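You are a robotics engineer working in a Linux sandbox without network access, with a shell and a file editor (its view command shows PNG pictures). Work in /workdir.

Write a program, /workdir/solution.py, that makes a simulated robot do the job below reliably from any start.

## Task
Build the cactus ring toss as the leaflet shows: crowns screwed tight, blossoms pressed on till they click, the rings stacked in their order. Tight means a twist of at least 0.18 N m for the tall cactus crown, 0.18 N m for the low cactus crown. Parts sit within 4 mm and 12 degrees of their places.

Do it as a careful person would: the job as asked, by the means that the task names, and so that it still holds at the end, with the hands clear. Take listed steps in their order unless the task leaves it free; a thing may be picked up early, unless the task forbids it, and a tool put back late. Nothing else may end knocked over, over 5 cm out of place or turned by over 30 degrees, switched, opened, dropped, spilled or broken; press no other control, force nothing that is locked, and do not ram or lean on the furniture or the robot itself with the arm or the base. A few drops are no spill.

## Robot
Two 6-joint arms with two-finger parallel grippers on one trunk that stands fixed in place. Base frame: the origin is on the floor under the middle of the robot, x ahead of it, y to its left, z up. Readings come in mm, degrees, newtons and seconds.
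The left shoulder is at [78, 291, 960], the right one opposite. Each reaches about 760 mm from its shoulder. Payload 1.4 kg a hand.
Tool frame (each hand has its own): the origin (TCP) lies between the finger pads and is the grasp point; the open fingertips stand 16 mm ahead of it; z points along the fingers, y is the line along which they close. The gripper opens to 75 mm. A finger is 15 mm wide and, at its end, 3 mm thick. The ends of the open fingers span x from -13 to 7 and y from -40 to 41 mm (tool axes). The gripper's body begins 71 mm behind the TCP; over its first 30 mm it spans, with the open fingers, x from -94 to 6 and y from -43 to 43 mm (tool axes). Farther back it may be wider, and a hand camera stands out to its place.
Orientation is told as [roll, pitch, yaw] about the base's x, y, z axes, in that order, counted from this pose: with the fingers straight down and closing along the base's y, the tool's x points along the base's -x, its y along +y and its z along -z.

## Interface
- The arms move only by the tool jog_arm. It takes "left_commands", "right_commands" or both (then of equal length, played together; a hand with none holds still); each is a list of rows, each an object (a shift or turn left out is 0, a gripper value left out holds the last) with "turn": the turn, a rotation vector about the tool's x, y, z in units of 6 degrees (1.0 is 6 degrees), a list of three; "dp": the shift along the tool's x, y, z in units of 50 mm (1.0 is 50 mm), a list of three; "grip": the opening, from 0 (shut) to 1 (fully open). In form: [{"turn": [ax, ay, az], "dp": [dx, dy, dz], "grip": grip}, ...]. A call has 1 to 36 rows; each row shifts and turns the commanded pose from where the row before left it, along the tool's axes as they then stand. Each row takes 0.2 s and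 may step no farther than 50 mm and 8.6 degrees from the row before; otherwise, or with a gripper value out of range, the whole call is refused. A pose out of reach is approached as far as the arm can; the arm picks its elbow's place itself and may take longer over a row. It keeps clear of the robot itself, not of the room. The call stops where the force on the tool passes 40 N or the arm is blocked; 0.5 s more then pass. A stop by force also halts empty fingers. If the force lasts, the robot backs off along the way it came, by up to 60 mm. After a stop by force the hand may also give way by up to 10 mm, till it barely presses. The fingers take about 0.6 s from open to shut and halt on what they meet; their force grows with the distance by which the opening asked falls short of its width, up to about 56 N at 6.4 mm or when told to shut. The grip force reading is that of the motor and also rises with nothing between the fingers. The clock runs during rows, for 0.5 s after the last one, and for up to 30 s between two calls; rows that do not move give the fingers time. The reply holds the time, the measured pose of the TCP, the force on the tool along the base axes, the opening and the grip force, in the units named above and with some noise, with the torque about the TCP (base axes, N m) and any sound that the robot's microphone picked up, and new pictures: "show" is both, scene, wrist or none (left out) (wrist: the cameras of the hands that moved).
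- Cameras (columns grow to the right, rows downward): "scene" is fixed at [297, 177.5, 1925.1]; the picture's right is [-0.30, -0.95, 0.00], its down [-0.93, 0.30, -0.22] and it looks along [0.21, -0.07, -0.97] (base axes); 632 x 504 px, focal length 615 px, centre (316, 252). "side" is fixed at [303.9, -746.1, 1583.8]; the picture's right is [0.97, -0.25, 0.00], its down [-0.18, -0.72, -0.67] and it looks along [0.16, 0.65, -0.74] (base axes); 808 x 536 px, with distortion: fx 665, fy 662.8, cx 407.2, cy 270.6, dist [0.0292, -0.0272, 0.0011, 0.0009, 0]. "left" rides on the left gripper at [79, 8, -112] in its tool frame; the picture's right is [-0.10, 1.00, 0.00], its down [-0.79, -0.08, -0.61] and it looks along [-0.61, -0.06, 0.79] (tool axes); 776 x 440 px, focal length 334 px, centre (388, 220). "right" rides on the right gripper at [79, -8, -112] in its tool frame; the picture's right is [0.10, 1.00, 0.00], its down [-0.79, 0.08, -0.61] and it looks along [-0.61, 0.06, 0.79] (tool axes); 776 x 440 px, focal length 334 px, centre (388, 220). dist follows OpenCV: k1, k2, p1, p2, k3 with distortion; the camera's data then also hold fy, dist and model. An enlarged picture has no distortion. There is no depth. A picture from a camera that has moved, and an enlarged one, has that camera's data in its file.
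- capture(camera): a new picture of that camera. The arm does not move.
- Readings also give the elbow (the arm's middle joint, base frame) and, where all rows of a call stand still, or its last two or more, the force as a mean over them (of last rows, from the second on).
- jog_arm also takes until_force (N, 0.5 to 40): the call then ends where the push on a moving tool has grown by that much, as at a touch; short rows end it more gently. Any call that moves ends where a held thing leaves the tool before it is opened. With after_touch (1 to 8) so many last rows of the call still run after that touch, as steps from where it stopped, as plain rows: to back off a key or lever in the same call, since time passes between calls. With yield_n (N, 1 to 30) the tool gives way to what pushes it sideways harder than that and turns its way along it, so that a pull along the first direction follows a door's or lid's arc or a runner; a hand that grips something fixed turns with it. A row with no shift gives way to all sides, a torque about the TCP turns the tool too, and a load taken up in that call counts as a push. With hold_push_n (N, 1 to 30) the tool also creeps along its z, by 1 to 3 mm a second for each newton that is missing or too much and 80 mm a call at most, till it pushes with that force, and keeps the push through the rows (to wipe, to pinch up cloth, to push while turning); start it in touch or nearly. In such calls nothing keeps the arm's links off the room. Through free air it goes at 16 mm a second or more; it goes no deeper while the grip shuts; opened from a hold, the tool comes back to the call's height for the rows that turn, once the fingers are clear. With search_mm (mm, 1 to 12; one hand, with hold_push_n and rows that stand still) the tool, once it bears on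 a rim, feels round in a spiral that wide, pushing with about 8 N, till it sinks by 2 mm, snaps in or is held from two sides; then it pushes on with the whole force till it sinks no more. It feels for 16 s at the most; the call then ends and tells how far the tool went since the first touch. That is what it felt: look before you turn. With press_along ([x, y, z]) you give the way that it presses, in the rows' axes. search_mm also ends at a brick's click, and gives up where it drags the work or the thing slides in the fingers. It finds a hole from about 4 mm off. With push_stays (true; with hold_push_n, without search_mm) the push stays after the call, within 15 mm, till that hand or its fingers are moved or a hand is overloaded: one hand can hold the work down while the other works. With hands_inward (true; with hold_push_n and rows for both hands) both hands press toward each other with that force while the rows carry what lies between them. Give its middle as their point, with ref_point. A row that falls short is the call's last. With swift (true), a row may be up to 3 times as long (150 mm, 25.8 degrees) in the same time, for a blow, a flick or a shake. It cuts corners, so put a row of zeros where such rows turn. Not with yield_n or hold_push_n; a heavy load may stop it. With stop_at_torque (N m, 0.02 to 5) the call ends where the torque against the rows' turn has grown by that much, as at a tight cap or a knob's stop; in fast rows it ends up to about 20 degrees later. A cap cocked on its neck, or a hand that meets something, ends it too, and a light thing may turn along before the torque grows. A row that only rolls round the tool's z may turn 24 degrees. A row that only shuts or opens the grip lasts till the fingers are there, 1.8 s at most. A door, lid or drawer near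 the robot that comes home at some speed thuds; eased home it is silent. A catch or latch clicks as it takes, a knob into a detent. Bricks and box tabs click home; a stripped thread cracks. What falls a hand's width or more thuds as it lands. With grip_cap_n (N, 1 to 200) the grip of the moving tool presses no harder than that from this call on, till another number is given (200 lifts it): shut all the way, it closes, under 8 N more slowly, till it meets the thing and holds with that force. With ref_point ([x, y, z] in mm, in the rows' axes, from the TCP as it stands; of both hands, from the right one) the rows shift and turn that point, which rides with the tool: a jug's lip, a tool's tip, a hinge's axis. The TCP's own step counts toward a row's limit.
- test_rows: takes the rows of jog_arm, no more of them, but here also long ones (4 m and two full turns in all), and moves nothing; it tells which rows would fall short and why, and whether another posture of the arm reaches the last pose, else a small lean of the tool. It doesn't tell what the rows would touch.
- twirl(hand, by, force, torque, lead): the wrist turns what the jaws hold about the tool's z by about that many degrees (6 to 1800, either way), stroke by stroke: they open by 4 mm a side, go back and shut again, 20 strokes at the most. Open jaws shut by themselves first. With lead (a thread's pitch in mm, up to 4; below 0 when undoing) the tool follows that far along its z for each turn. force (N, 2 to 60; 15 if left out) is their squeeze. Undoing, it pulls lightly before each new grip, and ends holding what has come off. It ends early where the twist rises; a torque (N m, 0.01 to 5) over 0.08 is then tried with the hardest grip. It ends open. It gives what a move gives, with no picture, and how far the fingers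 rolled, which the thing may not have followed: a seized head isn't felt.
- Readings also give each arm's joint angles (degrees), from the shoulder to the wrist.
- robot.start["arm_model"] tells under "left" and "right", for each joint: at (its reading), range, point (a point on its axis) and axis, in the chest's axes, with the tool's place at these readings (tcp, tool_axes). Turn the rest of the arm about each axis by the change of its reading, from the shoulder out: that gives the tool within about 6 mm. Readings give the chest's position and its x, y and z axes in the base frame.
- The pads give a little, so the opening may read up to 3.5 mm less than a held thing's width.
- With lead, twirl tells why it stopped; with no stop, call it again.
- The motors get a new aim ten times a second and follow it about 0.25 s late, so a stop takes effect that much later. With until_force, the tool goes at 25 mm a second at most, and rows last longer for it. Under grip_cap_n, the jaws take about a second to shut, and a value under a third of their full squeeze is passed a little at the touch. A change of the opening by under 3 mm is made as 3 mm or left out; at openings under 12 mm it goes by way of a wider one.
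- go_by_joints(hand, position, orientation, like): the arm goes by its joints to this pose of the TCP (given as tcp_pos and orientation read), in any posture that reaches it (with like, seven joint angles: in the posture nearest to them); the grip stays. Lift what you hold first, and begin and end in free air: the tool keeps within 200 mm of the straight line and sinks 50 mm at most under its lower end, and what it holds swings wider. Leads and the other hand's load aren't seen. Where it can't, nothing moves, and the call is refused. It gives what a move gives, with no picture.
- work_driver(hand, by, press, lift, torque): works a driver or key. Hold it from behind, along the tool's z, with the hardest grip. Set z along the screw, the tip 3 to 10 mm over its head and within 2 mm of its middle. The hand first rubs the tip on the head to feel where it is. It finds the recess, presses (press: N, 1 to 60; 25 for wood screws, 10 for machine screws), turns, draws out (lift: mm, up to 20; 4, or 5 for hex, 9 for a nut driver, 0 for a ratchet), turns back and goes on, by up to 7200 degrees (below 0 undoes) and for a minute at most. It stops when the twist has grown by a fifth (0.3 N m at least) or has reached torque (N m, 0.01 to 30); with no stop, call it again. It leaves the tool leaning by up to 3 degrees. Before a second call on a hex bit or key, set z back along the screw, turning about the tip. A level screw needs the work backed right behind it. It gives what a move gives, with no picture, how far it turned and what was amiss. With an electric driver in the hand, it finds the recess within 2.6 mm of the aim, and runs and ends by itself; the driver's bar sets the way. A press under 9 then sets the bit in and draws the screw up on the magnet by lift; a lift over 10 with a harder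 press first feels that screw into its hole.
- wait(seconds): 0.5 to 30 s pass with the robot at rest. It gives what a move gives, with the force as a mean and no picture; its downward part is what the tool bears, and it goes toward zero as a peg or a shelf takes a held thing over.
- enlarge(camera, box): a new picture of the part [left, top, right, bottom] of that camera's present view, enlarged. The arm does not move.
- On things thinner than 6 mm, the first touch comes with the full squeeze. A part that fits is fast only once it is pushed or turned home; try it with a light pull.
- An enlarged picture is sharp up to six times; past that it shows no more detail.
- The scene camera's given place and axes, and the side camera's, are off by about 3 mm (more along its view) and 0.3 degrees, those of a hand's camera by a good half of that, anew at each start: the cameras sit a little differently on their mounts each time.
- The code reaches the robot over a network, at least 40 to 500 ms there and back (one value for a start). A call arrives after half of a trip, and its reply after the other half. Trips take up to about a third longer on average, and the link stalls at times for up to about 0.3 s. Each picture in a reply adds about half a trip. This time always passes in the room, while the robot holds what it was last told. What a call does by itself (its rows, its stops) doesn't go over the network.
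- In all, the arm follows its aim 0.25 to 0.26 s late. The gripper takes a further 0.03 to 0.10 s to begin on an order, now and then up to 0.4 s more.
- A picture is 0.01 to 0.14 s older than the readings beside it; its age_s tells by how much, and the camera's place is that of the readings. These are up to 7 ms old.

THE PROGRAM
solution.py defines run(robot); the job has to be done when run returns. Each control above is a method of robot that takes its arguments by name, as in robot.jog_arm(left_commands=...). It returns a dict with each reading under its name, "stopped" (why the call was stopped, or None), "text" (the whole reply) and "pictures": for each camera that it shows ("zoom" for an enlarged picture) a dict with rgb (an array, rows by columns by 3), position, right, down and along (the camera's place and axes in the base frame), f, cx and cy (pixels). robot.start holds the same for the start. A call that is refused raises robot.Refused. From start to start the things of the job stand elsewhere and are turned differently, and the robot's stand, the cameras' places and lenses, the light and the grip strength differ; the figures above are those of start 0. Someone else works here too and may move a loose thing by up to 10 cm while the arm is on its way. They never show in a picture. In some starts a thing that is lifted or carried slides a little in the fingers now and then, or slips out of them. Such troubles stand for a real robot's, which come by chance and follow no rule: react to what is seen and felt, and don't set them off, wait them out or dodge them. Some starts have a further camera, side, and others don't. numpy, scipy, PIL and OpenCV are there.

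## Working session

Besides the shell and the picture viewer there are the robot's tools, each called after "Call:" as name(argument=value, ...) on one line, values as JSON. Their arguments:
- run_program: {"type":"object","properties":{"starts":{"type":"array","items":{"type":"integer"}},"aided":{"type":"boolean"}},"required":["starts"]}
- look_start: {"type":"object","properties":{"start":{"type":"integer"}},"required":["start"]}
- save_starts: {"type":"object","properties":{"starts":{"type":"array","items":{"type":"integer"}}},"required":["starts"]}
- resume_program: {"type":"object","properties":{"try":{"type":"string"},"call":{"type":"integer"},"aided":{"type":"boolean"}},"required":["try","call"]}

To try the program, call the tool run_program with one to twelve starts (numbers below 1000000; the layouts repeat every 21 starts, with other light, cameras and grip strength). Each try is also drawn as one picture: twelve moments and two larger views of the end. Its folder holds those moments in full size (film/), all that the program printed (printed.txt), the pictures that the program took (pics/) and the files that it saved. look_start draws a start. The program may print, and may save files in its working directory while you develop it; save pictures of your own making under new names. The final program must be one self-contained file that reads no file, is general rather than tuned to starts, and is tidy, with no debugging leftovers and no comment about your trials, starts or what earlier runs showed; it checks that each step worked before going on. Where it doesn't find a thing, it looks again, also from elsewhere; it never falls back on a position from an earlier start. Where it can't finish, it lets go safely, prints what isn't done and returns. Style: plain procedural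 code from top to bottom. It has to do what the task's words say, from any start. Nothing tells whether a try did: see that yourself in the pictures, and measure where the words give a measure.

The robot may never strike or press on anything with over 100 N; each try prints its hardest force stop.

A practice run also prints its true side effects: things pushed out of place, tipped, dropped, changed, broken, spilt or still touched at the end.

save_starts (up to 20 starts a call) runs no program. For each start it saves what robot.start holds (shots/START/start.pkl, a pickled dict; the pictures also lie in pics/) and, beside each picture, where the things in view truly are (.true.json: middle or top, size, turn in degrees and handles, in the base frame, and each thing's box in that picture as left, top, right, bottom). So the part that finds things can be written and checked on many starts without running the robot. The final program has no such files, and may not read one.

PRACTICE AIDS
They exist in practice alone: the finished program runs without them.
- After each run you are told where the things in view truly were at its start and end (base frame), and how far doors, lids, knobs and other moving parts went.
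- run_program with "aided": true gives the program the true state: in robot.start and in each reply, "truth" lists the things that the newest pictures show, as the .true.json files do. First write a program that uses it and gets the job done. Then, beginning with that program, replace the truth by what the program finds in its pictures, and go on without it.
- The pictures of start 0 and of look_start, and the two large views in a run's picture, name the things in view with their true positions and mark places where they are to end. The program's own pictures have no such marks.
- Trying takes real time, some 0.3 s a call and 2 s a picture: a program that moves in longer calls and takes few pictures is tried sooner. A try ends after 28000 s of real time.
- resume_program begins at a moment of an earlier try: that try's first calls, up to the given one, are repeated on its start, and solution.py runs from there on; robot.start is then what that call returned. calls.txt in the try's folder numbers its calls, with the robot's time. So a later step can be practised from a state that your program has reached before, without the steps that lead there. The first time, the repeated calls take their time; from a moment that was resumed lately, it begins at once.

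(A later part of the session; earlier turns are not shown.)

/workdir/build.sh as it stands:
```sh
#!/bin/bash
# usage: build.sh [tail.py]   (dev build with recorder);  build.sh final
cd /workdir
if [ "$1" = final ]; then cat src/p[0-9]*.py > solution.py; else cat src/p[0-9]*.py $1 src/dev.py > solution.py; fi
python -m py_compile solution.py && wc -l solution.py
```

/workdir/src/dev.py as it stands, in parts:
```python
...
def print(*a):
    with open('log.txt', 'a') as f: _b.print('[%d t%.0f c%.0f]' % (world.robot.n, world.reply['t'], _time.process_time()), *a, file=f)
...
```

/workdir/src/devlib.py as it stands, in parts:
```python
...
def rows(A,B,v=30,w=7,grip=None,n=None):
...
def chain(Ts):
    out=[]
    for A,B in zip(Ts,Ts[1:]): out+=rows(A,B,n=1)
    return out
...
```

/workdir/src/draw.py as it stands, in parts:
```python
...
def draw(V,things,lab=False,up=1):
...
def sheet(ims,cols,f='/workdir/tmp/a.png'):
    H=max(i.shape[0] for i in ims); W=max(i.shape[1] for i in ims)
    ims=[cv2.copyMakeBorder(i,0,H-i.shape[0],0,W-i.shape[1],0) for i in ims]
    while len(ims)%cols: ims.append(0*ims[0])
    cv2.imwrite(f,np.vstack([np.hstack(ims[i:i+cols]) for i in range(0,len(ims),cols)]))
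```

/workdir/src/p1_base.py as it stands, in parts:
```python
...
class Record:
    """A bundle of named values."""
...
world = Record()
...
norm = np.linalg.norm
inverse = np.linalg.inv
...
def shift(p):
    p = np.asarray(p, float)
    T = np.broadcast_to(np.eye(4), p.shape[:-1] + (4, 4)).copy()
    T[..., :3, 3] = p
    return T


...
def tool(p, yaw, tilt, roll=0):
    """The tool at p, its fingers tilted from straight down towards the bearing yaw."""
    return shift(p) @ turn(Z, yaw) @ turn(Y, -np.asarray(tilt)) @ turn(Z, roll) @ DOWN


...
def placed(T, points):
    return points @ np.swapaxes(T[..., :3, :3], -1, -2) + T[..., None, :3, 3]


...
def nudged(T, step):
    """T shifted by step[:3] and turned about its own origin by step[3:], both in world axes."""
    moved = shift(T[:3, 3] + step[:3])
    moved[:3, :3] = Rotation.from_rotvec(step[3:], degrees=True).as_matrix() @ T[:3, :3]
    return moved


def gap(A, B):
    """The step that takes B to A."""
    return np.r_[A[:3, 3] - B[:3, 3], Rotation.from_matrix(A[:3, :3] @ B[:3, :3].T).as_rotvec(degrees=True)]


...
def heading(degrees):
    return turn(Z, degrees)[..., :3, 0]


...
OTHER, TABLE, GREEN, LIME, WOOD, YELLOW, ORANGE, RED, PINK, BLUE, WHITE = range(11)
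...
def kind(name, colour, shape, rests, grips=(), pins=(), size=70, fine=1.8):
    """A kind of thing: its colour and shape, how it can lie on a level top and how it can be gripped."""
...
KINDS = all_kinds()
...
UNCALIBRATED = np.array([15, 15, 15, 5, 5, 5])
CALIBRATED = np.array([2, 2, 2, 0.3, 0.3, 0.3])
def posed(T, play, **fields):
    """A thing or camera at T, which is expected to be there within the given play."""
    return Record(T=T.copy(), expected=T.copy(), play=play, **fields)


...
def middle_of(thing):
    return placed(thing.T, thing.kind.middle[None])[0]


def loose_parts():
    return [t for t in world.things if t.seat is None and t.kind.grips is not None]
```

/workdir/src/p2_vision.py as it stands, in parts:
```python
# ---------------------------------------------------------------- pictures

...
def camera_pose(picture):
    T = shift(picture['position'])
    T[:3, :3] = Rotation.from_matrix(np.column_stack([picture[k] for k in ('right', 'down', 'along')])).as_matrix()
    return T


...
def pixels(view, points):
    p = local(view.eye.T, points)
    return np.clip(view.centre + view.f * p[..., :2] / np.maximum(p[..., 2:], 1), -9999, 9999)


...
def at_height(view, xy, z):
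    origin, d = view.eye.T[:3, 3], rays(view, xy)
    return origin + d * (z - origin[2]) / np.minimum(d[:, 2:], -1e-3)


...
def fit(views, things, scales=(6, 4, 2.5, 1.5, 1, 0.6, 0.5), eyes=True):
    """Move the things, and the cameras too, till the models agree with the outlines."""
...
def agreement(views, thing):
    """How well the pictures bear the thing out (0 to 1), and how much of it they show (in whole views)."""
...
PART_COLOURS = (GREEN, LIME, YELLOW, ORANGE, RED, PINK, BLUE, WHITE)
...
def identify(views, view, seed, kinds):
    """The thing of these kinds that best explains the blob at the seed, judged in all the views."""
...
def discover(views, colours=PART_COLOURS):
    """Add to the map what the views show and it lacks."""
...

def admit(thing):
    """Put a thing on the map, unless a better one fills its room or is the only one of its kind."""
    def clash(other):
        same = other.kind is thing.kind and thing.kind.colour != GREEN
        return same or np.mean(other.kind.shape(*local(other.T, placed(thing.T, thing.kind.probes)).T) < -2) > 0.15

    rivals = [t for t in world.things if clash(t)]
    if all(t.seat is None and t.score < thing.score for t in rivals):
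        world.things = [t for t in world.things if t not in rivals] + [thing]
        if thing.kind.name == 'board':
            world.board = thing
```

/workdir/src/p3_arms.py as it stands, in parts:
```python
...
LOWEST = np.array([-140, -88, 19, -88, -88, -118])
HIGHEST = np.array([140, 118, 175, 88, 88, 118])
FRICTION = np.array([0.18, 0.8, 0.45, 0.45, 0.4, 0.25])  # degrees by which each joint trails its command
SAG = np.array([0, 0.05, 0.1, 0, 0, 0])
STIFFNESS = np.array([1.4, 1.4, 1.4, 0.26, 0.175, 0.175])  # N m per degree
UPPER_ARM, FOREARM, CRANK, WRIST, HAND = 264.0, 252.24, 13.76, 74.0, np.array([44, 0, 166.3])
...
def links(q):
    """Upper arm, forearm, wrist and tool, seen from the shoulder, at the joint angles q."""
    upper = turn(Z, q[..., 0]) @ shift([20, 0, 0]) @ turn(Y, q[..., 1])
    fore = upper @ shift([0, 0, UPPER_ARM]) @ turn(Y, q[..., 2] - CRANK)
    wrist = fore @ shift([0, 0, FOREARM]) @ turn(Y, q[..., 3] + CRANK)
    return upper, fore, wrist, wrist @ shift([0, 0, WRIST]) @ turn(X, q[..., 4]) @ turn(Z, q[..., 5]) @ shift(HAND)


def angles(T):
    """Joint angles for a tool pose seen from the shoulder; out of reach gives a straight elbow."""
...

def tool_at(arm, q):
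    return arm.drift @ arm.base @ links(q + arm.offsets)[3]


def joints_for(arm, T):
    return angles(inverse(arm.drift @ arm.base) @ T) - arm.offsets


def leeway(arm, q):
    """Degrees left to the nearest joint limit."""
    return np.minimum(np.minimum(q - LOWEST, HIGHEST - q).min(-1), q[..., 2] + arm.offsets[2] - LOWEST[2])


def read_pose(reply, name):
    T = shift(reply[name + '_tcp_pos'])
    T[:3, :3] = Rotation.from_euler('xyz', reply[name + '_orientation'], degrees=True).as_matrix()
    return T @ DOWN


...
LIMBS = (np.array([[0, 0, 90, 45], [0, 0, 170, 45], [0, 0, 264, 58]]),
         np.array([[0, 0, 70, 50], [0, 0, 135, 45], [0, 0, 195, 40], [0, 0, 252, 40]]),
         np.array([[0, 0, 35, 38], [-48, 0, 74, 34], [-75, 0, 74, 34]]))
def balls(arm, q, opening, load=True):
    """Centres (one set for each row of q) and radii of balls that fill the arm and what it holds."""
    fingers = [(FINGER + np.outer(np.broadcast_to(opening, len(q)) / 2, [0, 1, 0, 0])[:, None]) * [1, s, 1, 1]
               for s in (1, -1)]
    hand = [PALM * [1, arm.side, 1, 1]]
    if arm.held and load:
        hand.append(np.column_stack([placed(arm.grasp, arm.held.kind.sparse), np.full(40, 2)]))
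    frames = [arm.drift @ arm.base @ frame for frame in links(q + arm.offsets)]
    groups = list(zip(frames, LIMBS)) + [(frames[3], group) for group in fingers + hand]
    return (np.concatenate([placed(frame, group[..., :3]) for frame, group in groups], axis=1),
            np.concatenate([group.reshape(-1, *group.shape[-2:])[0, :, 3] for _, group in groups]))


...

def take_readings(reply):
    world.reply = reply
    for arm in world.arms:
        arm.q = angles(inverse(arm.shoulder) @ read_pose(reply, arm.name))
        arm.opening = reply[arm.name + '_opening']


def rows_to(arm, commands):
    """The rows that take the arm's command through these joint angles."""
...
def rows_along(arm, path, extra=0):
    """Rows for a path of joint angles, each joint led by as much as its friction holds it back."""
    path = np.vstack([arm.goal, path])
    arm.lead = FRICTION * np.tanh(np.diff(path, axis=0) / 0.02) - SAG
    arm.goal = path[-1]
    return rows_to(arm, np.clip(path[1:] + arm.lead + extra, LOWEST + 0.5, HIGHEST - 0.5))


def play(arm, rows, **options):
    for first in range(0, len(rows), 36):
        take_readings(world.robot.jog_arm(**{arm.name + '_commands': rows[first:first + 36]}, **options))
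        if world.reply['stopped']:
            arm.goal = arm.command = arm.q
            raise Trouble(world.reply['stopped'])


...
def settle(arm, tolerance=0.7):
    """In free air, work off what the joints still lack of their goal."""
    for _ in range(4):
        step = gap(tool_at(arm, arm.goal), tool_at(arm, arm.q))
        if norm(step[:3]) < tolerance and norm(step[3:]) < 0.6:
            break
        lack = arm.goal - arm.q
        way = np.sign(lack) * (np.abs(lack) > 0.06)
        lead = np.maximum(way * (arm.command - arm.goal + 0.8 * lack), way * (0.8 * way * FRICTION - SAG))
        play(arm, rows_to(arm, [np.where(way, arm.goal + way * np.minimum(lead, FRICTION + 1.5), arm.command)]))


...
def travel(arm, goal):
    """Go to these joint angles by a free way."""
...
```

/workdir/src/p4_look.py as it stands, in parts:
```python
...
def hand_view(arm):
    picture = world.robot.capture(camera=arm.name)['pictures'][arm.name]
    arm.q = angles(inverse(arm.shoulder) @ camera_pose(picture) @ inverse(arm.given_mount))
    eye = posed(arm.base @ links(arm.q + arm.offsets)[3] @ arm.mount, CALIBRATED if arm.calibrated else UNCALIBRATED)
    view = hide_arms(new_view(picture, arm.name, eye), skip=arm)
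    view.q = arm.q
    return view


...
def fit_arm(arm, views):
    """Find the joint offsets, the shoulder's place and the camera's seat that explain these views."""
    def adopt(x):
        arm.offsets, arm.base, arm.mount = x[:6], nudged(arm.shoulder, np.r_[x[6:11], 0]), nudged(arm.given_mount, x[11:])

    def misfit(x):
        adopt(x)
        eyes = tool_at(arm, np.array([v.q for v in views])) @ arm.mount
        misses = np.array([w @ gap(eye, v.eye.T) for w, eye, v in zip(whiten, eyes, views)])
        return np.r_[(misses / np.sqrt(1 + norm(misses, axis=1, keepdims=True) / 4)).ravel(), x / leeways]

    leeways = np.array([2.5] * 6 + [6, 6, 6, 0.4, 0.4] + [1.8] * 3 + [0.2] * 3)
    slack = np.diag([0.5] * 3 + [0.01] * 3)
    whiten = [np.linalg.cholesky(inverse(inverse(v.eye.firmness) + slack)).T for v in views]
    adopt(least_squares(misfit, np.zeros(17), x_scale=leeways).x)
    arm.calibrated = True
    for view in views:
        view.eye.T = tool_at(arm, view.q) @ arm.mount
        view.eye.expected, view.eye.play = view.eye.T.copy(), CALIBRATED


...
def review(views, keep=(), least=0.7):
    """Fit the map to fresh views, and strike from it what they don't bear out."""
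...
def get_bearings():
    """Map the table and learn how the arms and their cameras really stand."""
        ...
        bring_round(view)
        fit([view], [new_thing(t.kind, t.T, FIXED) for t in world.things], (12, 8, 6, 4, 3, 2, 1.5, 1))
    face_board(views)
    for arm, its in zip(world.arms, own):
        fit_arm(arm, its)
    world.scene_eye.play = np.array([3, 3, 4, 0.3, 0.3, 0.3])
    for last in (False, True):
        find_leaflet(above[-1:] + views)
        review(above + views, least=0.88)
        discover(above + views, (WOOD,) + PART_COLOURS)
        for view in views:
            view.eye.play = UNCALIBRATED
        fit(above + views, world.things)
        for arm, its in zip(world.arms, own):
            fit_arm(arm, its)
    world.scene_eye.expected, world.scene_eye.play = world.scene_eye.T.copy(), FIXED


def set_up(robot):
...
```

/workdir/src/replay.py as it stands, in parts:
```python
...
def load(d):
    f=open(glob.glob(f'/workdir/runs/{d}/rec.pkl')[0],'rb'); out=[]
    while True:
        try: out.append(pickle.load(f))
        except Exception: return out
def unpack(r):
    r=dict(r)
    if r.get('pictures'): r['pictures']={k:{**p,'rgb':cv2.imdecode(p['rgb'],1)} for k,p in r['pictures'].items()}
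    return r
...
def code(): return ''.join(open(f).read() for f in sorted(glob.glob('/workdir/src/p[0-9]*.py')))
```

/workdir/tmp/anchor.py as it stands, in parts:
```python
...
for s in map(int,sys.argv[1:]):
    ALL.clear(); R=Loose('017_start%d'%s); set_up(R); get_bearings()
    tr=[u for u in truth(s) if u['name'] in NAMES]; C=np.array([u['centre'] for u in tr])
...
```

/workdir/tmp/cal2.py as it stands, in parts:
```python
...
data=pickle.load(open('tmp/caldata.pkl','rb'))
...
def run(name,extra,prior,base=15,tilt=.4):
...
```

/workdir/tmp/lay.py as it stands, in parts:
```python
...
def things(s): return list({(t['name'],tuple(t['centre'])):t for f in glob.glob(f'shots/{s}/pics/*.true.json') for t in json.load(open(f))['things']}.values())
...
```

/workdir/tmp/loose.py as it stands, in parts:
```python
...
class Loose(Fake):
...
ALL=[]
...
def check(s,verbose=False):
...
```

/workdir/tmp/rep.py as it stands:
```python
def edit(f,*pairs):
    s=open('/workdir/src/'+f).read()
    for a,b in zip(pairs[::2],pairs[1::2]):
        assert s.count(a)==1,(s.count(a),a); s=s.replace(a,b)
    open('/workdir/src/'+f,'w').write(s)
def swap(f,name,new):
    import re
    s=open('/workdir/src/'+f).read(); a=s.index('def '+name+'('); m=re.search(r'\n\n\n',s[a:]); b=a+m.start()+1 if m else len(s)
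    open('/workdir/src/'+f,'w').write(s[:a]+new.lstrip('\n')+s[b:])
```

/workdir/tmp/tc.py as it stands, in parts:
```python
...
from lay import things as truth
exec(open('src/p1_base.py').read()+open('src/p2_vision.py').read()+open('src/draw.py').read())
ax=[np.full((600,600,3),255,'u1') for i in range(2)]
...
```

```bash
cd /workdir; sed -i 's/^X=run(/XX=run(/; s/^print(np.linalg.lstsq.*//' tmp/cal2.py; python tmp/cal2.py
```

```text
plain cost 77.9 81.1 
  mean [ 0.02  0.21  0.2   0.25  0.13 -0.11  0.98  0.68 -3.19 -0.01 -0.74 -0.65  0.06 -1.15  0.    0.17 -0.  ] 
  sd   [ 0.39  0.31  0.39  2.58  1.15  1.72 10.66  2.09  2.47  0.24  0.27  1.01  1.12  1.08  0.14  0.1   0.03] 
  res [3.04 3.6  5.2  3.43 5.06 2.59 8.03]
tilt2 cost 70.9 76.5 
  mean [ 0.02  0.36  0.16  0.26  0.13 -0.11  0.77  0.68 -3.31 -0.01 -0.86 -0.73  0.05 -1.19 -0.    0.17 -0.  ] 
  sd   [ 0.39  0.38  0.38  2.58  1.15  1.73 10.71  2.12  2.5   0.23  0.31  1.01  1.1   1.09  0.14  0.1   0.03] 
  res [2.82 3.74 5.06 3.36 5.05 2.5  8.06]
grav cost 64.9 65.6 
  mean [ 0.04 -0.46 -0.1   0.38  0.12 -0.09  1.37  0.61 -3.23 -0.02 -0.72 -0.82  0.04  0.71  0.02  0.03 -0.    0.53  0.35  0.79  0.84] 
  sd   [ 0.39  0.65  0.57  2.64  1.13  1.75 10.9   2.3   3.22  0.19  0.26  0.89  1.19  1.15  0.1   0.14  0.04  0.34  0.49  0.29  0.64] 
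  res [2.8  3.16 2.41 2.45 5.57 2.09 7.85]
gain cost 64.9 66.5 
  mean [-0.   -0.14  0.2   0.96  0.1  -0.11  1.48  0.76 -4.86 -0.02 -0.72 -0.8   0.1  -0.11  0.02  0.06 -0.    0.   -0.01 -0.34 -0.55 -0.49 -0.03] 
  sd   [ 0.39  0.45  0.45  2.78  1.15  1.75 11.15  2.17  3.82  0.19  0.26  0.96  1.27  1.    0.12  0.13  0.04  0.14  0.3   0.2   0.19  0.44  0.09] 
  res [3.07 2.94 2.82 2.39 5.4  1.97 7.31]
```

```bash
cd /workdir; cat > tmp/cal3.py <<'E'
src=open('tmp/cal2.py').read(); exec(src[:src.index('XX=run')])
def grav(q):
    L=links(q); sw=heading(q[:,0]); r=[(l[:,:3,3]*sw).sum(1) for l in L]; W=(L[2]@shift([0,0,WRIST]))[:,:3,3]; H=(L[3]@shift([-35,0,-90]))[:,:3,3]; h=(H*sw).sum(1)
    t=np.zeros((len(q),6)); t[:,3]=(h-r[2])/150; t[:,2]=(h-r[1]+.6*(r[2]-r[1]))/500; t[:,1]=(h-20+.6*(r[2]-20)+1.0*(r[1]-20))/900
    tq=np.cross(H-W,[0,0,-1]); t[:,4]=(tq*L[2][:,:3,0]).sum(1)/80; t[:,5]=(tq*L[3][:,:3,2]).sum(1)/9
    return t
print(np.round(data[0][2]),grav(data[0][2]))
run('grav6',lambda x,G,q:G*np.r_[0,x],[2,2,2,2,2],tilt=1)
run('grav+back',lambda x,G,q:G*np.r_[0,x[:5]]+np.tanh(G/.05)*np.r_[0,0,0,0,x[5:]],[2,2,2,2,2,1,1],tilt=1)
run('grav+gain0',lambda x,G,q:G*np.r_[0,x[:5]]+q/57*np.r_[x[5],0,0,0,0,x[6]],[2,2,2,2,2,1,1],tilt=1)
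E
python tmp/cal3.py
```

```text
[[  7.  44.  63.  60.  -9. -36.]
 [  6.  29.  91.  25.   0.   0.]
 [ -8.  44.  59.  76.  -0.  -8.]
 [-17.  33. 100.   8.   2.   2.]
 [ -1.  52.  51.  60.  13.  36.]
 [-27.  40.  71.  57.  13.  46.]
 [-20.  64.  29.  69. -17. -42.]] [[ 0.    1.    0.86  0.17  0.08  0.01]
 [ 0.    0.88  0.93  0.52 -0.   -0.  ]
 [ 0.    0.97  0.8  -0.03 -0.01 -0.  ]
 [ 0.    0.9   0.88  0.59 -0.02  0.  ]
 [ 0.    1.09  0.88  0.25 -0.15 -0.  ]
 [ 0.    0.96  0.85  0.17 -0.13  0.  ]
 [ 0.    1.17  0.87  0.27  0.2   0.  ]]
grav6 cost 61.0 61.9 
  mean [ 0.04 -0.26 -0.17  0.37  0.12 -0.09  1.17  0.6  -3.07 -0.03 -0.84 -0.77  0.03  0.69  0.01  0.06 -0.    0.49  0.4   0.7   0.84 -0.09] 
  sd   [ 0.38  0.63  0.54  2.64  1.13  1.76 10.93  2.33  3.17  0.18  0.28  0.92  1.18  1.14  0.1   0.14  0.04  0.32  0.5   0.27  0.75  0.53] 
  res [2.59 3.22 2.3  2.51 5.33 2.24 7.84]
grav+back cost 56.2 57.9 
  mean [ 0.07 -0.29 -0.13  0.39  0.13 -0.07  1.09  0.5  -3.14 -0.02 -0.84 -0.89 -0.01  0.76  0.02  0.04 -0.    0.49  0.38  0.7  -0.36 -0.05  0.17 -0.26] 
  sd   [ 0.36  0.59  0.56  2.64  1.12  1.76 10.83  2.48  3.11  0.19  0.31  0.88  1.17  1.21  0.1   0.14  0.04  0.31  0.51  0.28  1.06  0.09  0.17  0.45] 
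  res [2.51 3.07 2.58 2.15 5.39 2.07 7.4 ]
grav+gain0 cost 59.6 60.0 
  mean [ 0.02 -0.14 -0.28  0.37  0.11 -0.1   0.86  0.72 -2.97 -0.02 -0.84 -0.75  0.05  0.66  0.01  0.08 -0.    0.44  0.42  0.7   0.81  0.   -0.05 -0.03] 
  sd   [ 0.4   0.63  0.55  2.64  1.13  1.76 11.04  2.35  3.12  0.17  0.29  0.97  1.18  1.12  0.1   0.14  0.04  0.32  0.5   0.27  0.69  0.52  0.14  0.09] 
  res [2.7  3.12 2.36 2.17 5.4  1.78 7.23]
```

```bash
cd /workdir; cat > tmp/cal4.py <<'E'
src=open('tmp/cal3.py').read(); exec(src[:src.index('print(np.round(data')])
XX=run('fixed grav',lambda x,G,q:G*np.r_[0,.45,.4,.75,.8,0],[],tilt=1)
Rs=[]
for (side,g,q,E,F),x in zip(data,XX):
    eyes=nudged(shift([60,300*side,960]),np.r_[x[6:11],0])@links(q+x[:6]+grav(q)*np.r_[0,.45,.4,.75,.8,0])[3]@nudged(g,x[11:17])
    if len(q)==7:
        r=[]
        for e,T in zip(eyes,E):
            D=inverse(e)@T; p=np.array([0,-90,320.]); r.append(np.r_[placed(D,p[None])[0]-p,gap(D,np.eye(4))[3:]]*[side,1,1,1,side,side])
        Rs.append(r)
Rs=np.array(Rs); print(np.c_[Rs.mean(0),Rs.std(0)])
E
python tmp/cal4.py
```

```text
fixed grav cost 63.4 64.6 
  mean [ 0.02 -0.15 -0.21  0.34  0.12 -0.11  0.92  0.7  -2.62 -0.02 -0.86 -0.67  0.06  0.94  0.01  0.07 -0.  ] 
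  sd   [ 0.38  0.26  0.39  2.62  1.12  1.74 10.73  2.32  2.91  0.19  0.3   1.02  1.18  1.07  0.11  0.11  0.04] 
  res [2.34 3.45 2.49 2.61 5.29 2.48 8.13]
[[ 0.37 -0.27  0.15 -0.02 -0.17 -0.12  0.75  0.52  1.2   0.4   0.26  0.13]
 [ 0.86 -0.12  0.24 -0.1   0.09 -0.04  0.61  0.57  0.74  0.24  0.12  0.06]
 [ 0.13  0.2   0.32 -0.02  0.   -0.05  0.27  0.51  0.4   0.11  0.06  0.04]
 [ 0.62  0.1   0.15 -0.02  0.09 -0.02  0.62  0.31  0.41  0.08  0.11  0.04]
 [-1.44  0.55  0.4   0.   -0.18  0.09  0.61  0.49  0.66  0.07  0.06  0.03]
 [ 0.17 -0.24 -0.37  0.04  0.06 -0.07  0.28  0.37  0.56  0.04  0.08  0.05]
 [-2.43 -0.67 -1.43 -0.07 -0.3   0.17  0.74  0.65  1.15  0.26  0.17  0.06]]
```

```bash
cd /workdir; cat > tmp/cal5.py <<'E'
src=open('tmp/cal3.py').read(); exec(src[:src.index('print(np.round(data')])
# direction of the last motion, from the recorded commands
import itertools
S={}
k=0
for s in (0,3,4,5,6,14,15,16,17):
    L=load('017_start%d'%s); st=L[0][2]
    for name,side in (('left',1),('right',-1)):
        sh=shift([60,300*side,960]); T=read_pose(st,name); q=angles(inverse(sh)@T); pl=np.zeros(6); out=[]
        for n,kw,r in L[1:]:
            if n=='jog_arm':
                for row in kw.get(name+'_commands',[]):
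                    M=shift(np.array(row.get('dp',[0,0,0]))*50.); M[:3,:3]=Rotation.from_rotvec(np.array(row.get('turn',[0,0,0]))*6,degrees=True).as_matrix(); T=T@M
                    q2=angles(inverse(sh)@T); pl=np.clip(pl+(q2-q)/.5,-1,1); q=q2
            if n=='capture' and kw['camera']==name: out.append(pl)
        S[data[k][2].tobytes()]=np.array(out); k+=1
g0=np.r_[0,.45,.4,.75,.8,0]
run('back',lambda x,G,q:G*g0+S[q.tobytes()]*x,[.3]*6,tilt=1)
run('back+grav',lambda x,G,q:G*np.r_[0,x[6:],0]+S[q.tobytes()]*x[:6],[.3]*6+[2]*4,tilt=1)
run('back0',lambda x,G,q:S[q.tobytes()]*np.r_[x[0],0,0,0,0,0],[.3],tilt=1)
E
python tmp/cal5.py
```

```text
back cost 21.6 25.4 
  mean [ 0.02  0.16 -0.48  0.44  0.1  -0.1   0.11  0.78 -2.76 -0.04 -0.98 -0.52  0.14  0.7   0.01  0.03 -0.   -0.16  0.01  0.02  0.01 -0.07 -0.05] 
  sd   [ 0.37  0.23  0.35  2.68  1.13  1.68 10.57  2.23  2.94  0.17  0.29  1.06  1.05  0.99  0.12  0.12  0.03  0.02  0.04  0.05  0.07  0.04  0.03] 
  res [1.69 2.03 1.91 1.49 1.47 1.41 2.14]
back+grav cost 19.7 23.2 
  mean [ 0.05  0.31 -0.24  0.47  0.11 -0.08  0.04  0.62 -2.97 -0.04 -0.99 -0.54  0.18  0.41  0.    0.02 -0.01 -0.17  0.    0.02  0.01 -0.07 -0.05  0.36  0.08  0.7   0.83] 
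  sd   [ 0.37  0.56  0.6   2.63  1.14  1.67 10.76  2.1   2.77  0.17  0.3   1.06  1.02  1.01  0.12  0.1   0.03  0.02  0.06  0.07  0.11  0.04  0.03  0.34  0.46  0.31  0.37] 
  res [1.51 2.02 1.43 1.47 1.33 1.33 1.66]
back0 cost 40.9 46.8 
  mean [ 0.01  0.62 -0.1   0.3   0.12 -0.12  0.1   0.72 -2.99 -0.02 -0.87 -0.45  0.13 -1.49  0.    0.17 -0.   -0.15] 
  sd   [ 0.38  0.32  0.33  2.64  1.16  1.7  10.65  2.09  2.75  0.2   0.29  1.02  1.03  1.04  0.14  0.11  0.03  0.02] 
  res [2.91 2.73 4.94 2.88 1.89 1.76 3.29]
```

```bash
cd /workdir
cat > src/t_back.py <<'E'
def run(robot):
    set_up(robot)
    arm = world.arms[0]
    world.back = np.array([600., 0])
    travel(arm, angles(inverse(arm.shoulder) @ tool([480, 200, 930], -12, 45)))
    for j, step, n in ((0, 0.12, 9), (4, 0.15, 6), (1, 0.35, 6)):
        for way in (1, -1, 1):
            for i in range(n if way < 0 or j == 0 else n):
                c = arm.command.copy(); c[j] += way * step
                play(arm, rows_to(arm, [c]), show='wrist')
                print(j, arm.command.round(3).tolist(), arm.q.round(3).tolist())
    print('done')
E
./build.sh src/t_back.py
```

```text
1170 solution.py
```

Call:
run_program(starts=[3])

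```text
start 3: the program ran to its end; ended at 60 s after 64 calls; force stops 0; side effects: none; picture: runs/018_start3/film.png
truly, at the start (base frame, mm): game board middle [613.0, 40.0, 795.0], turned -96.0 degrees; long trunk piece middle [457.0, 105.0, 740.0], turned 102.0 degrees; cactus arm middle [665.0, 290.0, 746.0], turned 71.0 degrees; short trunk piece middle [476.0, -75.0, 731.0], turned -152.0 degrees; cactus arm middle [321.0, 281.0, 734.0], turned 49.0 degrees; long trunk piece middle [361.0, 38.0, 740.0], turned 152.0 degrees; cactus arm middle [723.0, 348.0, 746.0], turned -67.0 degrees; barrel cactus middle [378.0, 114.0, 752.0], turned -114.0 degrees; toss ring middle [431.0, -315.0, 725.0], turned -17.0 degrees; toss ring middle [550.0, -263.0, 725.0], turned 159.0 degrees; toss ring middle [469.0, -152.0, 725.0], turned -69.0 degrees; toss ring middle [653.0, -404.0, 725.0], turned 85.0 degrees; tall cactus crown middle [374.0, -162.0, 737.0], turned -36.0 degrees; cactus blossom middle [353.0, -43.0, 727.0], turned -129.0 degrees; low cactus crown middle [459.0, 34.0, 737.0], turned -18.0 degrees; cactus blossom middle [481.0, 187.0, 727.0], turned 92.0 degrees
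truly, at the end (base frame, mm): game board middle [613.0, 40.0, 795.0], turned -96.0 degrees; long trunk piece middle [457.0, 105.0, 740.0], turned 102.0 degrees; cactus arm middle [665.0, 290.0, 746.0], turned 71.0 degrees; short trunk piece middle [476.0, -75.0, 731.0], turned -152.0 degrees; cactus arm middle [321.0, 281.0, 734.0], turned 49.0 degrees; long trunk piece middle [361.0, 38.0, 740.0], turned 152.0 degrees; cactus arm middle [723.0, 348.0, 746.0], turned -67.0 degrees; barrel cactus middle [378.0, 114.0, 752.0], turned -114.0 degrees; toss ring middle [431.0, -315.0, 725.0], turned -17.0 degrees; toss ring middle [550.0, -263.0, 725.0], turned 159.0 degrees; toss ring middle [469.0, -152.0, 725.0], turned -69.0 degrees; toss ring middle [653.0, -404.0, 725.0], turned 85.0 degrees; tall cactus crown middle [374.0, -162.0, 737.0], turned -36.0 degrees; cactus blossom middle [353.0, -43.0, 727.0], turned -129.0 degrees; low cactus crown middle [459.0, 34.0, 737.0], turned -18.0 degrees; cactus blossom middle [481.0, 187.0, 727.0], turned 92.0 degrees
[64 t60 c7] done
```

```bash
cd /workdir; cat > tmp/bk.py <<'E'
import sys; sys.path[:0]=['src','tmp']; from replay import *
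exec(code()); np.set_printoptions(precision=2)
L=[unpack(r) for n,kw,r in load('018_start3')[1:] if r.get('pictures')]
log=[l.split('] ',1)[1] for l in open('runs/018_start3/log.txt')][:-1]
J=[int(l[0]) for l in log]; C=np.array([eval(l[2:].replace('] [','],[')) for l in log])
out={}
for j in (0,4,1):
    idx=[i for i in range(len(J)) if J[i]==j]; i0=idx[0]; P=L[i0]['pictures']['left']; g0=cv2.cvtColor(P['rgb'],cv2.COLOR_RGB2GRAY); mask=np.zeros_like(g0); mask[:170]=1
    p0=cv2.goodFeaturesToTrack(g0,200,.02,6,mask=mask); E=camera_pose(P); v=Record(eye=Record(T=E),f=P['f'],centre=np.array([P['cx'],P['cy']])-.5); W=at_height(v,p0[:,0],730)
    sh=shift([60,300,960]); mount=inverse(sh@links(C[i0,1])[3])@E; rows=[]
    for i in idx:
        p1,st,_=cv2.calcOpticalFlowPyrLK(g0,cv2.cvtColor(L[i]['pictures']['left']['rgb'],cv2.COLOR_RGB2GRAY),p0,None)
        def f(x):
            q=C[i,1].copy(); q[j]+=x[0]; v.eye.T=sh@links(q)[3]@mount; return (pixels(v,W)-p1[:,0]).ravel()
        x=least_squares(f,[0.],loss='cauchy',f_scale=.3).x[0]; rows.append([C[i,0,j]-C[i0,0,j],C[i,1,j]-C[i0,0,j],x])
    print(j);print(np.array(rows).T)
E
python tmp/bk.py
```

```text
0
[[ 0.    0.12  0.24  0.36  0.48  0.6   0.72  0.84  0.96  0.84  0.72  0.6   0.48  0.36  0.24  0.12  0.   -0.12  0.    0.12  0.24  0.36  0.48  0.6   0.72  0.84  0.96]
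 [-0.17 -0.07 -0.05 -0.03  0.16  0.27  0.5   0.7   0.88  0.7   0.63  0.79  0.52  0.49  0.48  0.33  0.28  0.08  0.09  0.24  0.21  0.35  0.33  0.37  0.39  0.53  0.65]
 [ 0.    0.01 -0.04 -0.04  0.04  0.04  0.09  0.1   0.13  0.15  0.23  0.16  0.28  0.36  0.35  0.37  0.35  0.33  0.27  0.22  0.17  0.05  0.06  0.05 -0.02 -0.02  0.05]]
4
[[ 0.    0.15  0.3   0.45  0.6   0.75  0.6   0.45  0.3   0.15  0.   -0.15  0.    0.15  0.3   0.45  0.6   0.75]
 [-0.23  0.02 -0.1  -0.09  0.    0.02  0.04  0.04  0.22  0.14  0.08 -0.09 -0.08 -0.06  0.24  0.22  0.3   0.74]
 [ 0.   -0.08 -0.01 -0.02 -0.1  -0.11 -0.07 -0.1  -0.12 -0.05 -0.05 -0.02 -0.14 -0.13 -0.1  -0.12 -0.2  -0.2 ]]
1
[[ 0.    0.35  0.7   1.05  1.4   1.75  1.4   1.05  0.7   0.35  0.   -0.35  0.    0.35  0.7   1.05  1.4   1.75]
 [ 0.19  0.17  0.13  0.43  0.64  1.17  1.13  1.11  1.12  1.1   0.88  0.58  0.6   0.62  0.63  0.68  0.65  1.09]
 [ 0.    0.03  0.03 -0.14  0.05  0.03  0.13  0.1   0.1   0.1   0.13  0.14  0.07  0.04  0.05 -0.01  0.02  0.03]]
```

```bash
cd /workdir; cat > tmp/bk2.py <<'E'
import sys; sys.path[:0]=['src','tmp']; from replay import *
exec(code()); np.set_printoptions(precision=2)
A=load('018_start3'); L=[r for n,kw,r in A[1:] if r.get('pictures')]; sh=shift([60,300,960]); st=A[0][2]
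mount=inverse(read_pose(st,'left'))@camera_pose(st['pictures']['left'])
for r in L[8:16]:
    print(r['left_joint angles'],angles(inverse(sh)@read_pose(r,'left')),r['left_tcp_pos'],(camera_pose(r['pictures']['left'])@inverse(mount))[:3,3],r['left_orientation'])
print(np.array([np.r_[r['right_joint angles'],r['right_tcp_pos'],r['right_orientation']] for r in L]).std(0))
M=np.array([gap(inverse(read_pose(r,'left'))@camera_pose(r['pictures']['left']),mount) for r in L]); print(M.mean(0),M.std(0))
print(L[0]['pictures']['left']['position'],L[0]['pictures']['left']['right'],mount)
E
python tmp/bk2.py
```

```text
[12.6, 7.9, 0.0, 116.7, 10.2, 91.6, 0.9] [-12.56   7.95 116.67  10.2   -1.49  -0.89] [482.1, 209.7, 931.1] [482.07 209.68 930.57] [0.6, -45.2, -11.3]
[12.7, 7.9, 0.0, 116.7, 10.0, 91.7, 1.0] [-12.75   7.92 116.75   9.95  -1.73  -1.02] [482.4, 208.8, 931.4] [482.55 209.2  931.1 ] [0.7, -45.4, -11.3]
[12.8, 7.9, 0.0, 116.7, 9.9, 91.7, 1.0] [-12.81   7.98 116.71   9.94  -1.71  -0.99] [482.5, 208.2, 931.3] [482.52 208.54 931.05] [0.7, -45.4, -11.4]
[12.6, 7.9, 0.0, 116.7, 9.9, 91.4, 1.0] [-12.66   7.95 116.72   9.95  -1.44  -1.02] [482.5, 208.6, 931.4] [482.28 208.97 930.98] [0.4, -45.4, -11.2]
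[12.9, 7.9, 0.0, 116.7, 9.9, 91.6, 1.0] [-12.92   7.95 116.69   9.98  -1.58  -1.07] [482.2, 207.0, 931.5] [482.09 207.44 930.95] [0.5, -45.4, -11.4]
[12.9, 7.9, 0.0, 116.7, 10.0, 91.6, 1.0] [-12.95   7.93 116.68  10.    -1.53  -1.02] [482.1, 206.7, 931.6] [482.06 207.11 931.05] [0.5, -45.4, -11.5]
[13.0, 7.9, 0.0, 116.7, 9.9, 91.6, 1.0] [-12.97   7.95 116.69   9.98  -1.54  -1.03] [482.1, 206.6, 931.5] [482.06 207.   930.96] [0.5, -45.4, -11.5]
[13.1, 7.9, 0.0, 116.7, 9.9, 91.5, 1.0] [-13.11   7.91 116.76   9.95  -1.6   -0.99] [481.7, 205.8, 931.4] [481.76 206.17 931.02] [0.6, -45.4, -11.7]
[0.   0.   0.   0.04 0.   0.   0.   0.04 0.   0.04 0.   0.   0.  ]
[ 0.35  0.2   0.2  -0.02  0.01 -0.01] [0.15 0.19 0.15 0.04 0.02 0.02]
[350.  236.6 954.3] [0.27 0.96 0.07] [[  -0.1    -0.79   -0.61   78.46]
 [   1.     -0.08   -0.06    7.58]
 [   0.     -0.61    0.79 -112.12]
 [   0.      0.      0.      1.  ]]
```

```bash
cd /workdir; cat > tmp/e.py <<'E'
exec(open('tmp/rep.py').read())
edit('p3_arms.py',
'''FRICTION = np.array([0.18, 0.8, 0.45, 0.45, 0.4, 0.25])  # degrees by which each joint trails its command
''','''BACKLASH = np.array([0.165, 0, 0, 0, 0.07, 0.05])  # degrees by which a joint trails its motor
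LAG = BACKLASH + [0.2, 0.8, 0.45, 0.45, 0.4, 0.25]  # and, with the motor's friction, its command
''',
'''def tool_at(arm, q):
    return arm.drift @ arm.base @ links(q + arm.offsets)[3]


def joints_for(arm, T):
    return angles(inverse(arm.drift @ arm.base) @ T) - arm.offsets
''','''def flex(q):
    """Degrees by which the arm's own weight bends its joints."""
    upper, fore, pitch = np.moveaxis(np.radians(np.cumsum(q[..., 1:4], -1) - [0, CRANK, 0]), -1, 0)
    aside = np.radians(q[..., 4])
    hand = np.sin(pitch) * (1 + np.cos(aside)) / 2
    elbow = 0.15 * np.sin(fore) + 0.06 * hand
    return np.stack([0 * hand, elbow + 0.28 * np.sin(upper), elbow, 0.7 * hand, 0.8 * np.sin(aside) * np.cos(pitch),
                     0 * hand], -1)


def frames(arm, q):
    return [arm.drift @ arm.base @ link for link in links(q + arm.offsets + flex(q))]


def tool_at(arm, q):
    return frames(arm, q)[3]


def joints_for(arm, T):
    q = angles(inverse(arm.drift @ arm.base) @ T) - arm.offsets
    return q - flex(q)
''',
'''q[..., 2] + arm.offsets[2] - LOWEST[2])''','''q[..., 2] + arm.offsets[2] + 0.2 - LOWEST[2])''',
'''    frames = [arm.drift @ arm.base @ frame for frame in links(q + arm.offsets)]
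    groups = list(zip(frames, LIMBS)) + [(frames[3], group) for group in fingers + hand]
''','''    chain = frames(arm, q)
    groups = list(zip(chain, LIMBS)) + [(chain[3], group) for group in fingers + hand]
''',
'''def take_readings(reply):
    world.reply = reply
    for arm in world.arms:
        arm.q = angles(inverse(arm.shoulder) @ read_pose(reply, arm.name))
''','''def follow_motors(arm, pose):
    """Where the joints have been drawn to, now that the motors stand as for this pose of the tool."""
    motors = angles(inverse(arm.shoulder) @ pose)
    arm.q = np.clip(arm.q, motors - BACKLASH, motors + BACKLASH)


def take_readings(reply):
    world.reply = reply
    for arm in world.arms:
        follow_motors(arm, read_pose(reply, arm.name))
''',
'''    arm.lead = FRICTION * np.tanh(np.diff(path, axis=0) / 0.02) - SAG
    arm.goal = path[-1]
    return rows_to(arm, np.clip(path[1:] + arm.lead + extra, LOWEST + 0.5, HIGHEST - 0.5))
''','''    lead = LAG * np.tanh(np.diff(path, axis=0) / 0.02) - SAG
    for arm.goal in path:
        arm.q = np.clip(arm.q, arm.goal - 0.7, arm.goal + 0.7)
    return rows_to(arm, np.clip(path[1:] + lead + extra, LOWEST + 0.5, HIGHEST - 0.5))
''',
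'way * (0.8 * way * FRICTION - SAG))','way * (0.85 * way * LAG - SAG))','np.minimum(lead, FRICTION + 1.5)','np.minimum(lead, LAG + 1.5)')
edit('p4_look.py',
'''    arm.q = angles(inverse(arm.shoulder) @ camera_pose(picture) @ inverse(arm.given_mount))
    eye = posed(arm.base @ links(arm.q + arm.offsets)[3] @ arm.mount, CALIBRATED if arm.calibrated else UNCALIBRATED)
''','''    follow_motors(arm, camera_pose(picture) @ inverse(arm.given_mount))
    eye = posed(inverse(arm.drift) @ tool_at(arm, arm.q) @ arm.mount, CALIBRATED if arm.calibrated else UNCALIBRATED)
''','[6, 6, 6, 0.4, 0.4]','[15, 8, 8, 0.4, 1]','np.diag([0.5] * 3 + [0.01] * 3)','np.diag([0.15] * 3 + [0.003] * 3)',
'''        review(above + views, least=0.88)
        discover(above + views, (WOOD,) + PART_COLOURS)
        for view in views:
            view.eye.play = UNCALIBRATED
        fit(above + views, world.things)
''','''        review(above + views, least=0.8)
        discover(above + views, (WOOD,) + PART_COLOURS)
        if last:
            reconsider(above + views)
        for view in views:
            view.eye.play = UNCALIBRATED
        fit(above + views, world.things, (3, 2, 1, 0.6, 0.5))
''')
edit('p2_vision.py','''def admit(thing):''','''def reconsider(views):
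    """The green parts look much alike from one side, so judge each of them anew from all the views."""
    for thing in sorted((t for t in loose_parts() if t.kind.colour == GREEN), key=lambda t: t.score):
        if thing in world.things and not (thing.kind.name == 'cactus arm' and thing.score > 0.9):
            world.things.remove(thing)
            seed = middle_of(thing)
            view = max(views, key=lambda v: v.f / norm(seed - v.eye.T[:3, 3]) * (agreement([v], thing)[1] > 0.85))
            rival = identify(views, view, seed, [k for k in KINDS.values() if k.colour == GREEN])
            thing.score = agreement(views, thing)[0]
            admit(rival if rival and rival.score > thing.score else thing)


def admit(thing):''')
E
python tmp/e.py; cat >> tmp/loose.py <<'E'
def crops(t,views,n=6,size=200):
    out=[]
    for v in sorted(views,key=lambda v:-agreement([v],t)[1]*v.f/norm(middle_of(t)-v.eye.T[:3,3]))[:n]:
        c=pixels(v,middle_of(t)[None])[0]; k=size/(110*v.f/norm(middle_of(t)-v.eye.T[:3,3])); M=np.array([[k,0,size/2-k*c[0]],[0,k,size/2-k*c[1]]])
        w=Record(**v.__dict__); w.rgb=cv2.warpAffine(v.rgb,M,(size,size)); w.f=v.f*k; w.centre=k*v.centre+M[:,2]; out.append(draw(w,[x for x in world.things if x.kind.colour!=WOOD]))
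    return out
E
cat > tmp/r2.py <<'E'
exec(open('tmp/loose.py').read())
ims=[]
for s in map(int,sys.argv[2:]):
    ALL.clear(); R=Loose('017_start%d'%s); set_up(R); t0=time.time()
    try: get_bearings()
    except (End,Trouble) as e: print('END',e)
    else:
        check(s)
        for arm in world.arms: print('   ',arm.offsets, gap(arm.base, arm.shoulder), gap(arm.mount, arm.given_mount),'%.0fs'%(time.time()-t0))
        for t in world.things:
            if t.score<.88 and t.kind.colour==GREEN: ims+=crops(t,ALL)
if ims: sheet(ims,6,'tmp/%s.png'%sys.argv[1])
E
(python tmp/r2.py a 0 3 4 5 > tmp/o1.txt 2>&1 & python tmp/r2.py b 6 14 15 16 17 > tmp/o2.txt 2>&1; wait); cat tmp/o1.txt tmp/o2.txt | sed 's/np.float64//g'
```

```text
0 off [15.1  0.7 -0.2] scale 1.0057 rot 0.04 yaw -0.0 n 15 dups 0 rack 1 ['low crown(0.96)!=tall cactus crown'] MISS [] low []
    [ 0.4  0.4 -0.8  1.  -0.  -1.4] [14.5  2.  -4.5  0.  -0.9  0. ] [-0.2  1.7  0.2  0.1  0.2 -0.1] 43s
    [-0.   0.2 -0.2  2.9 -0.8  3.6] [27.2 -5.9 -5.1 -0.3 -1.   0. ] [ 0.1  0.6 -0.9  0.  -0.   0. ] 43s
3 off [-0.1 -5.6 11.1] scale 1.0061 rot -0.02 yaw 0.5 n 15 dups 0 rack 1 ['low crown(0.96)!=long trunk piece'] MISS [] low [('white ring', (0.84)), ('rack', (0.58))]
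    [-0.2 -0.3 -0.1  1.8 -0.9 -1.3] [ 5.2 -4.   5.3 -0.2 -0.8  0. ] [-0.5  0.6  1.4  0.1  0.2 -0. ] 68s
    [-0.1 -0.4 -0.7  5.4 -0.8 -2.5] [18.9 -7.4  3.9 -0.4 -0.4  0. ] [-1.7 -2.6 -1.  -0.1  0.2  0.1] 68s
4 off [13.4  1.3  3.9] scale 1.0072 rot 0.04 yaw 0.2 n 15 dups 0 rack 1 [] MISS [] low []
    [ 0.9  0.1 -0.7 -1.1  2.1 -0.9] [ 4.9  4.   2.9  0.2 -0.6  0. ] [ 0.9  1.6  0.2  0.1 -0.1 -0. ] 43s
    [ 0.3 -0.5  0.1 -0.3  0.3  1.5] [12.5 -1.3 -2.1 -0.1 -1.1  0. ] [-1.1 -1.5  0.  -0.1 -0.   0.1] 43s
5 off [10.8 -4.5  4.3] scale 1.0059 rot 0.19 yaw 0.3 n 15 dups 0 rack 1 [] MISS [] low []
    [-0.5 -1.2  1.4 -2.5 -2.1 -1. ] [ 0.2 -7.2 -1.3 -0.  -1.5  0. ] [-0.3 -0.5 -1.1  0.  -0.1  0. ] 64s
    [ 0.6 -0.  -0.3  1.5  1.9 -0.8] [15.2 -4.   2.6  0.  -0.7  0. ] [-1.3 -1.1 -0.2 -0.2 -0.   0. ] 64s
6 off [ 1.  -3.7 -0.9] scale 1.0054 rot -0.40 yaw -0.3 n 15 dups 0 rack 1 [] MISS [] low [('rack', (0.82))]
    [-0.4 -0.6  0.6 -2.   0.6 -1. ] [-4.7  1.8 -3.5  0.2 -1.   0. ] [-1.5  0.3  1.4  0.2  0.1 -0. ] 46s
    [-0.8  0.  -0.9  1.5 -0.9  1.9] [ 2.2 -3.6 -3.2 -0.2 -0.4  0. ] [-3.3 -0.2  2.3 -0.  -0.2  0. ] 46s
14 off [12.8 -3.2  4.7] scale 1.0050 rot -0.03 yaw 0.3 n 15 dups 0 rack 1 [] MISS [] low [('pink blossom', (0.81))]
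    [-0.2  0.3  0.1  0.1 -0.2 -1.5] [15.1  0.3  3.  -0.  -1.1  0. ] [-0.1  1.6  0.2 -0.1  0.1 -0.1] 45s
    [-0.3  0.1 -0.4 -2.6 -0.4  1.7] [ 0.3 -4.8  5.   0.  -0.8  0. ] [ 0.5 -0.8  0.8 -0.1 -0.1  0. ] 45s
15 off [ 6.2 -4.3 -3.4] scale 1.0046 rot 0.10 yaw 0.1 n 16 dups 1 rack 1 ['short trunk(0.78)!=cactus arm', 'cactus arm(0.63)!=cactus arm'] MISS [] low [('rack', (0.78)), ('short trunk', (0.78)), ('cactus arm', (0.63))]
    [ 0.5  0.4 -0.4  4.5  1.1 -1.1] [21.2 -1.1 -9.7  0.2 -1.2  0. ] [-1.2  0.7  1.5  0.1  0.  -0. ] 73s
    [ 0.2  0.4 -0.  -2.2  0.3  2.6] [-4.  -5.9 -1.9 -0.2 -1.2  0. ] [ 0.2 -1.9  1.3  0.   0.1  0.1] 73s
16 off [ 7.6 -5.3  3.7] scale 1.0041 rot 0.00 yaw 0.2 n 15 dups 0 rack 1 [] MISS [] low [('rack', (0.85))]
    [-0.3 -0.5  0.1 -0.1 -0.2  0.4] [ 6.2 -4.8  2.  -0.1 -0.5  0. ] [-1.4  1.2  1.9  0.   0.  -0. ] 76s
    [ 0.6  0.5 -0.3 -2.8  2.  -1.4] [-6.5 -0.9  2.  -0.  -1.4  0. ] [-2.5 -0.5  0.6  0.1  0.1  0. ] 76s
17 off [10.7  0.6  4.7] scale 1.0054 rot -0.04 yaw -0.4 n 15 dups 0 rack 1 ['low crown(0.96)!=long trunk piece'] MISS [] low [('board', (0.77))]
    [-0.4 -0.5 -0.   4.7 -0.4 -2.4] [30.2  3.9 -6.   0.1 -1.   0. ] [-2.   1.   1.6  0.1  0.1 -0. ] 50s
    [-0.2  0.4 -0.9 -1.8  0.8  1.8] [-3.1 -0.3  4.3  0.1 -0.9  0. ] [ 1.1  0.1 -0.3  0.   0.1  0. ] 50s
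```

```bash
cd /workdir; sed -i "s/if t.score<.88 and t.kind.colour==GREEN: ims+=crops(t,ALL)/if t.kind.colour==GREEN and (t.score<.88 or t.kind.name=='low crown'): ims+=crops(t,ALL); print(t.kind.name,t.score,agreement(ALL,t),middle_of(t))/" tmp/r2.py; (python tmp/r2.py a 0 17 > tmp/o1.txt 2>&1 & python tmp/r2.py b 15 > tmp/o2.txt 2>&1; wait); cat tmp/o1.txt tmp/o2.txt | sed 's/np.float64//g' | grep -v '^  '; python -c "
import cv2,numpy as np
cv2.imwrite('tmp/a.png',np.vstack([cv2.imread('tmp/a.png'),cv2.imread('tmp/b.png')]))"
```

```text
0 off [15.1  0.7 -0.2] scale 1.0057 rot 0.04 yaw -0.0 n 15 dups 0 rack 1 ['low crown(0.96)!=tall cactus crown'] MISS [] low []
low crown 0.9634025461132638 ((0.6266746786029999), (6.49862258953168)) [430.7  82.5 736.5]
low crown 0.9766781194420049 ((0.899780813486846), (11.702479338842975)) [571.   -4.3 736.5]
17 off [10.7  0.6  4.7] scale 1.0054 rot -0.04 yaw -0.4 n 15 dups 0 rack 1 ['low crown(0.96)!=long trunk piece'] MISS [] low [('board', (0.77))]
low crown 0.9629350725923613 ((0.7005727117436923), (10.079889807162534)) [466.1  81.2 745.2]
low crown 0.9758588345770651 ((0.9241055805652489), (5.757575757575758)) [ 382.  -431.9  741.1]
15 off [ 6.2 -4.3 -3.4] scale 1.0046 rot 0.10 yaw 0.1 n 16 dups 1 rack 1 ['short trunk(0.78)!=cactus arm', 'cactus arm(0.63)!=cactus arm'] MISS [] low [('rack', (0.78)), ('short trunk', (0.78)), ('cactus arm', (0.63))]
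short trunk 0.7768963269160154 ((0.6959391978175026), (8.230352303523036)) [397.  176.2 734.2]
cactus arm 0.6259285435927383 ((0.5727043704851841), (8.761146496815286)) [419.2 211.  732.4]
low crown 0.9627900226338804 ((0.9185142280367864), (8.303030303030303)) [ 456.1 -234.3  733.1]
```

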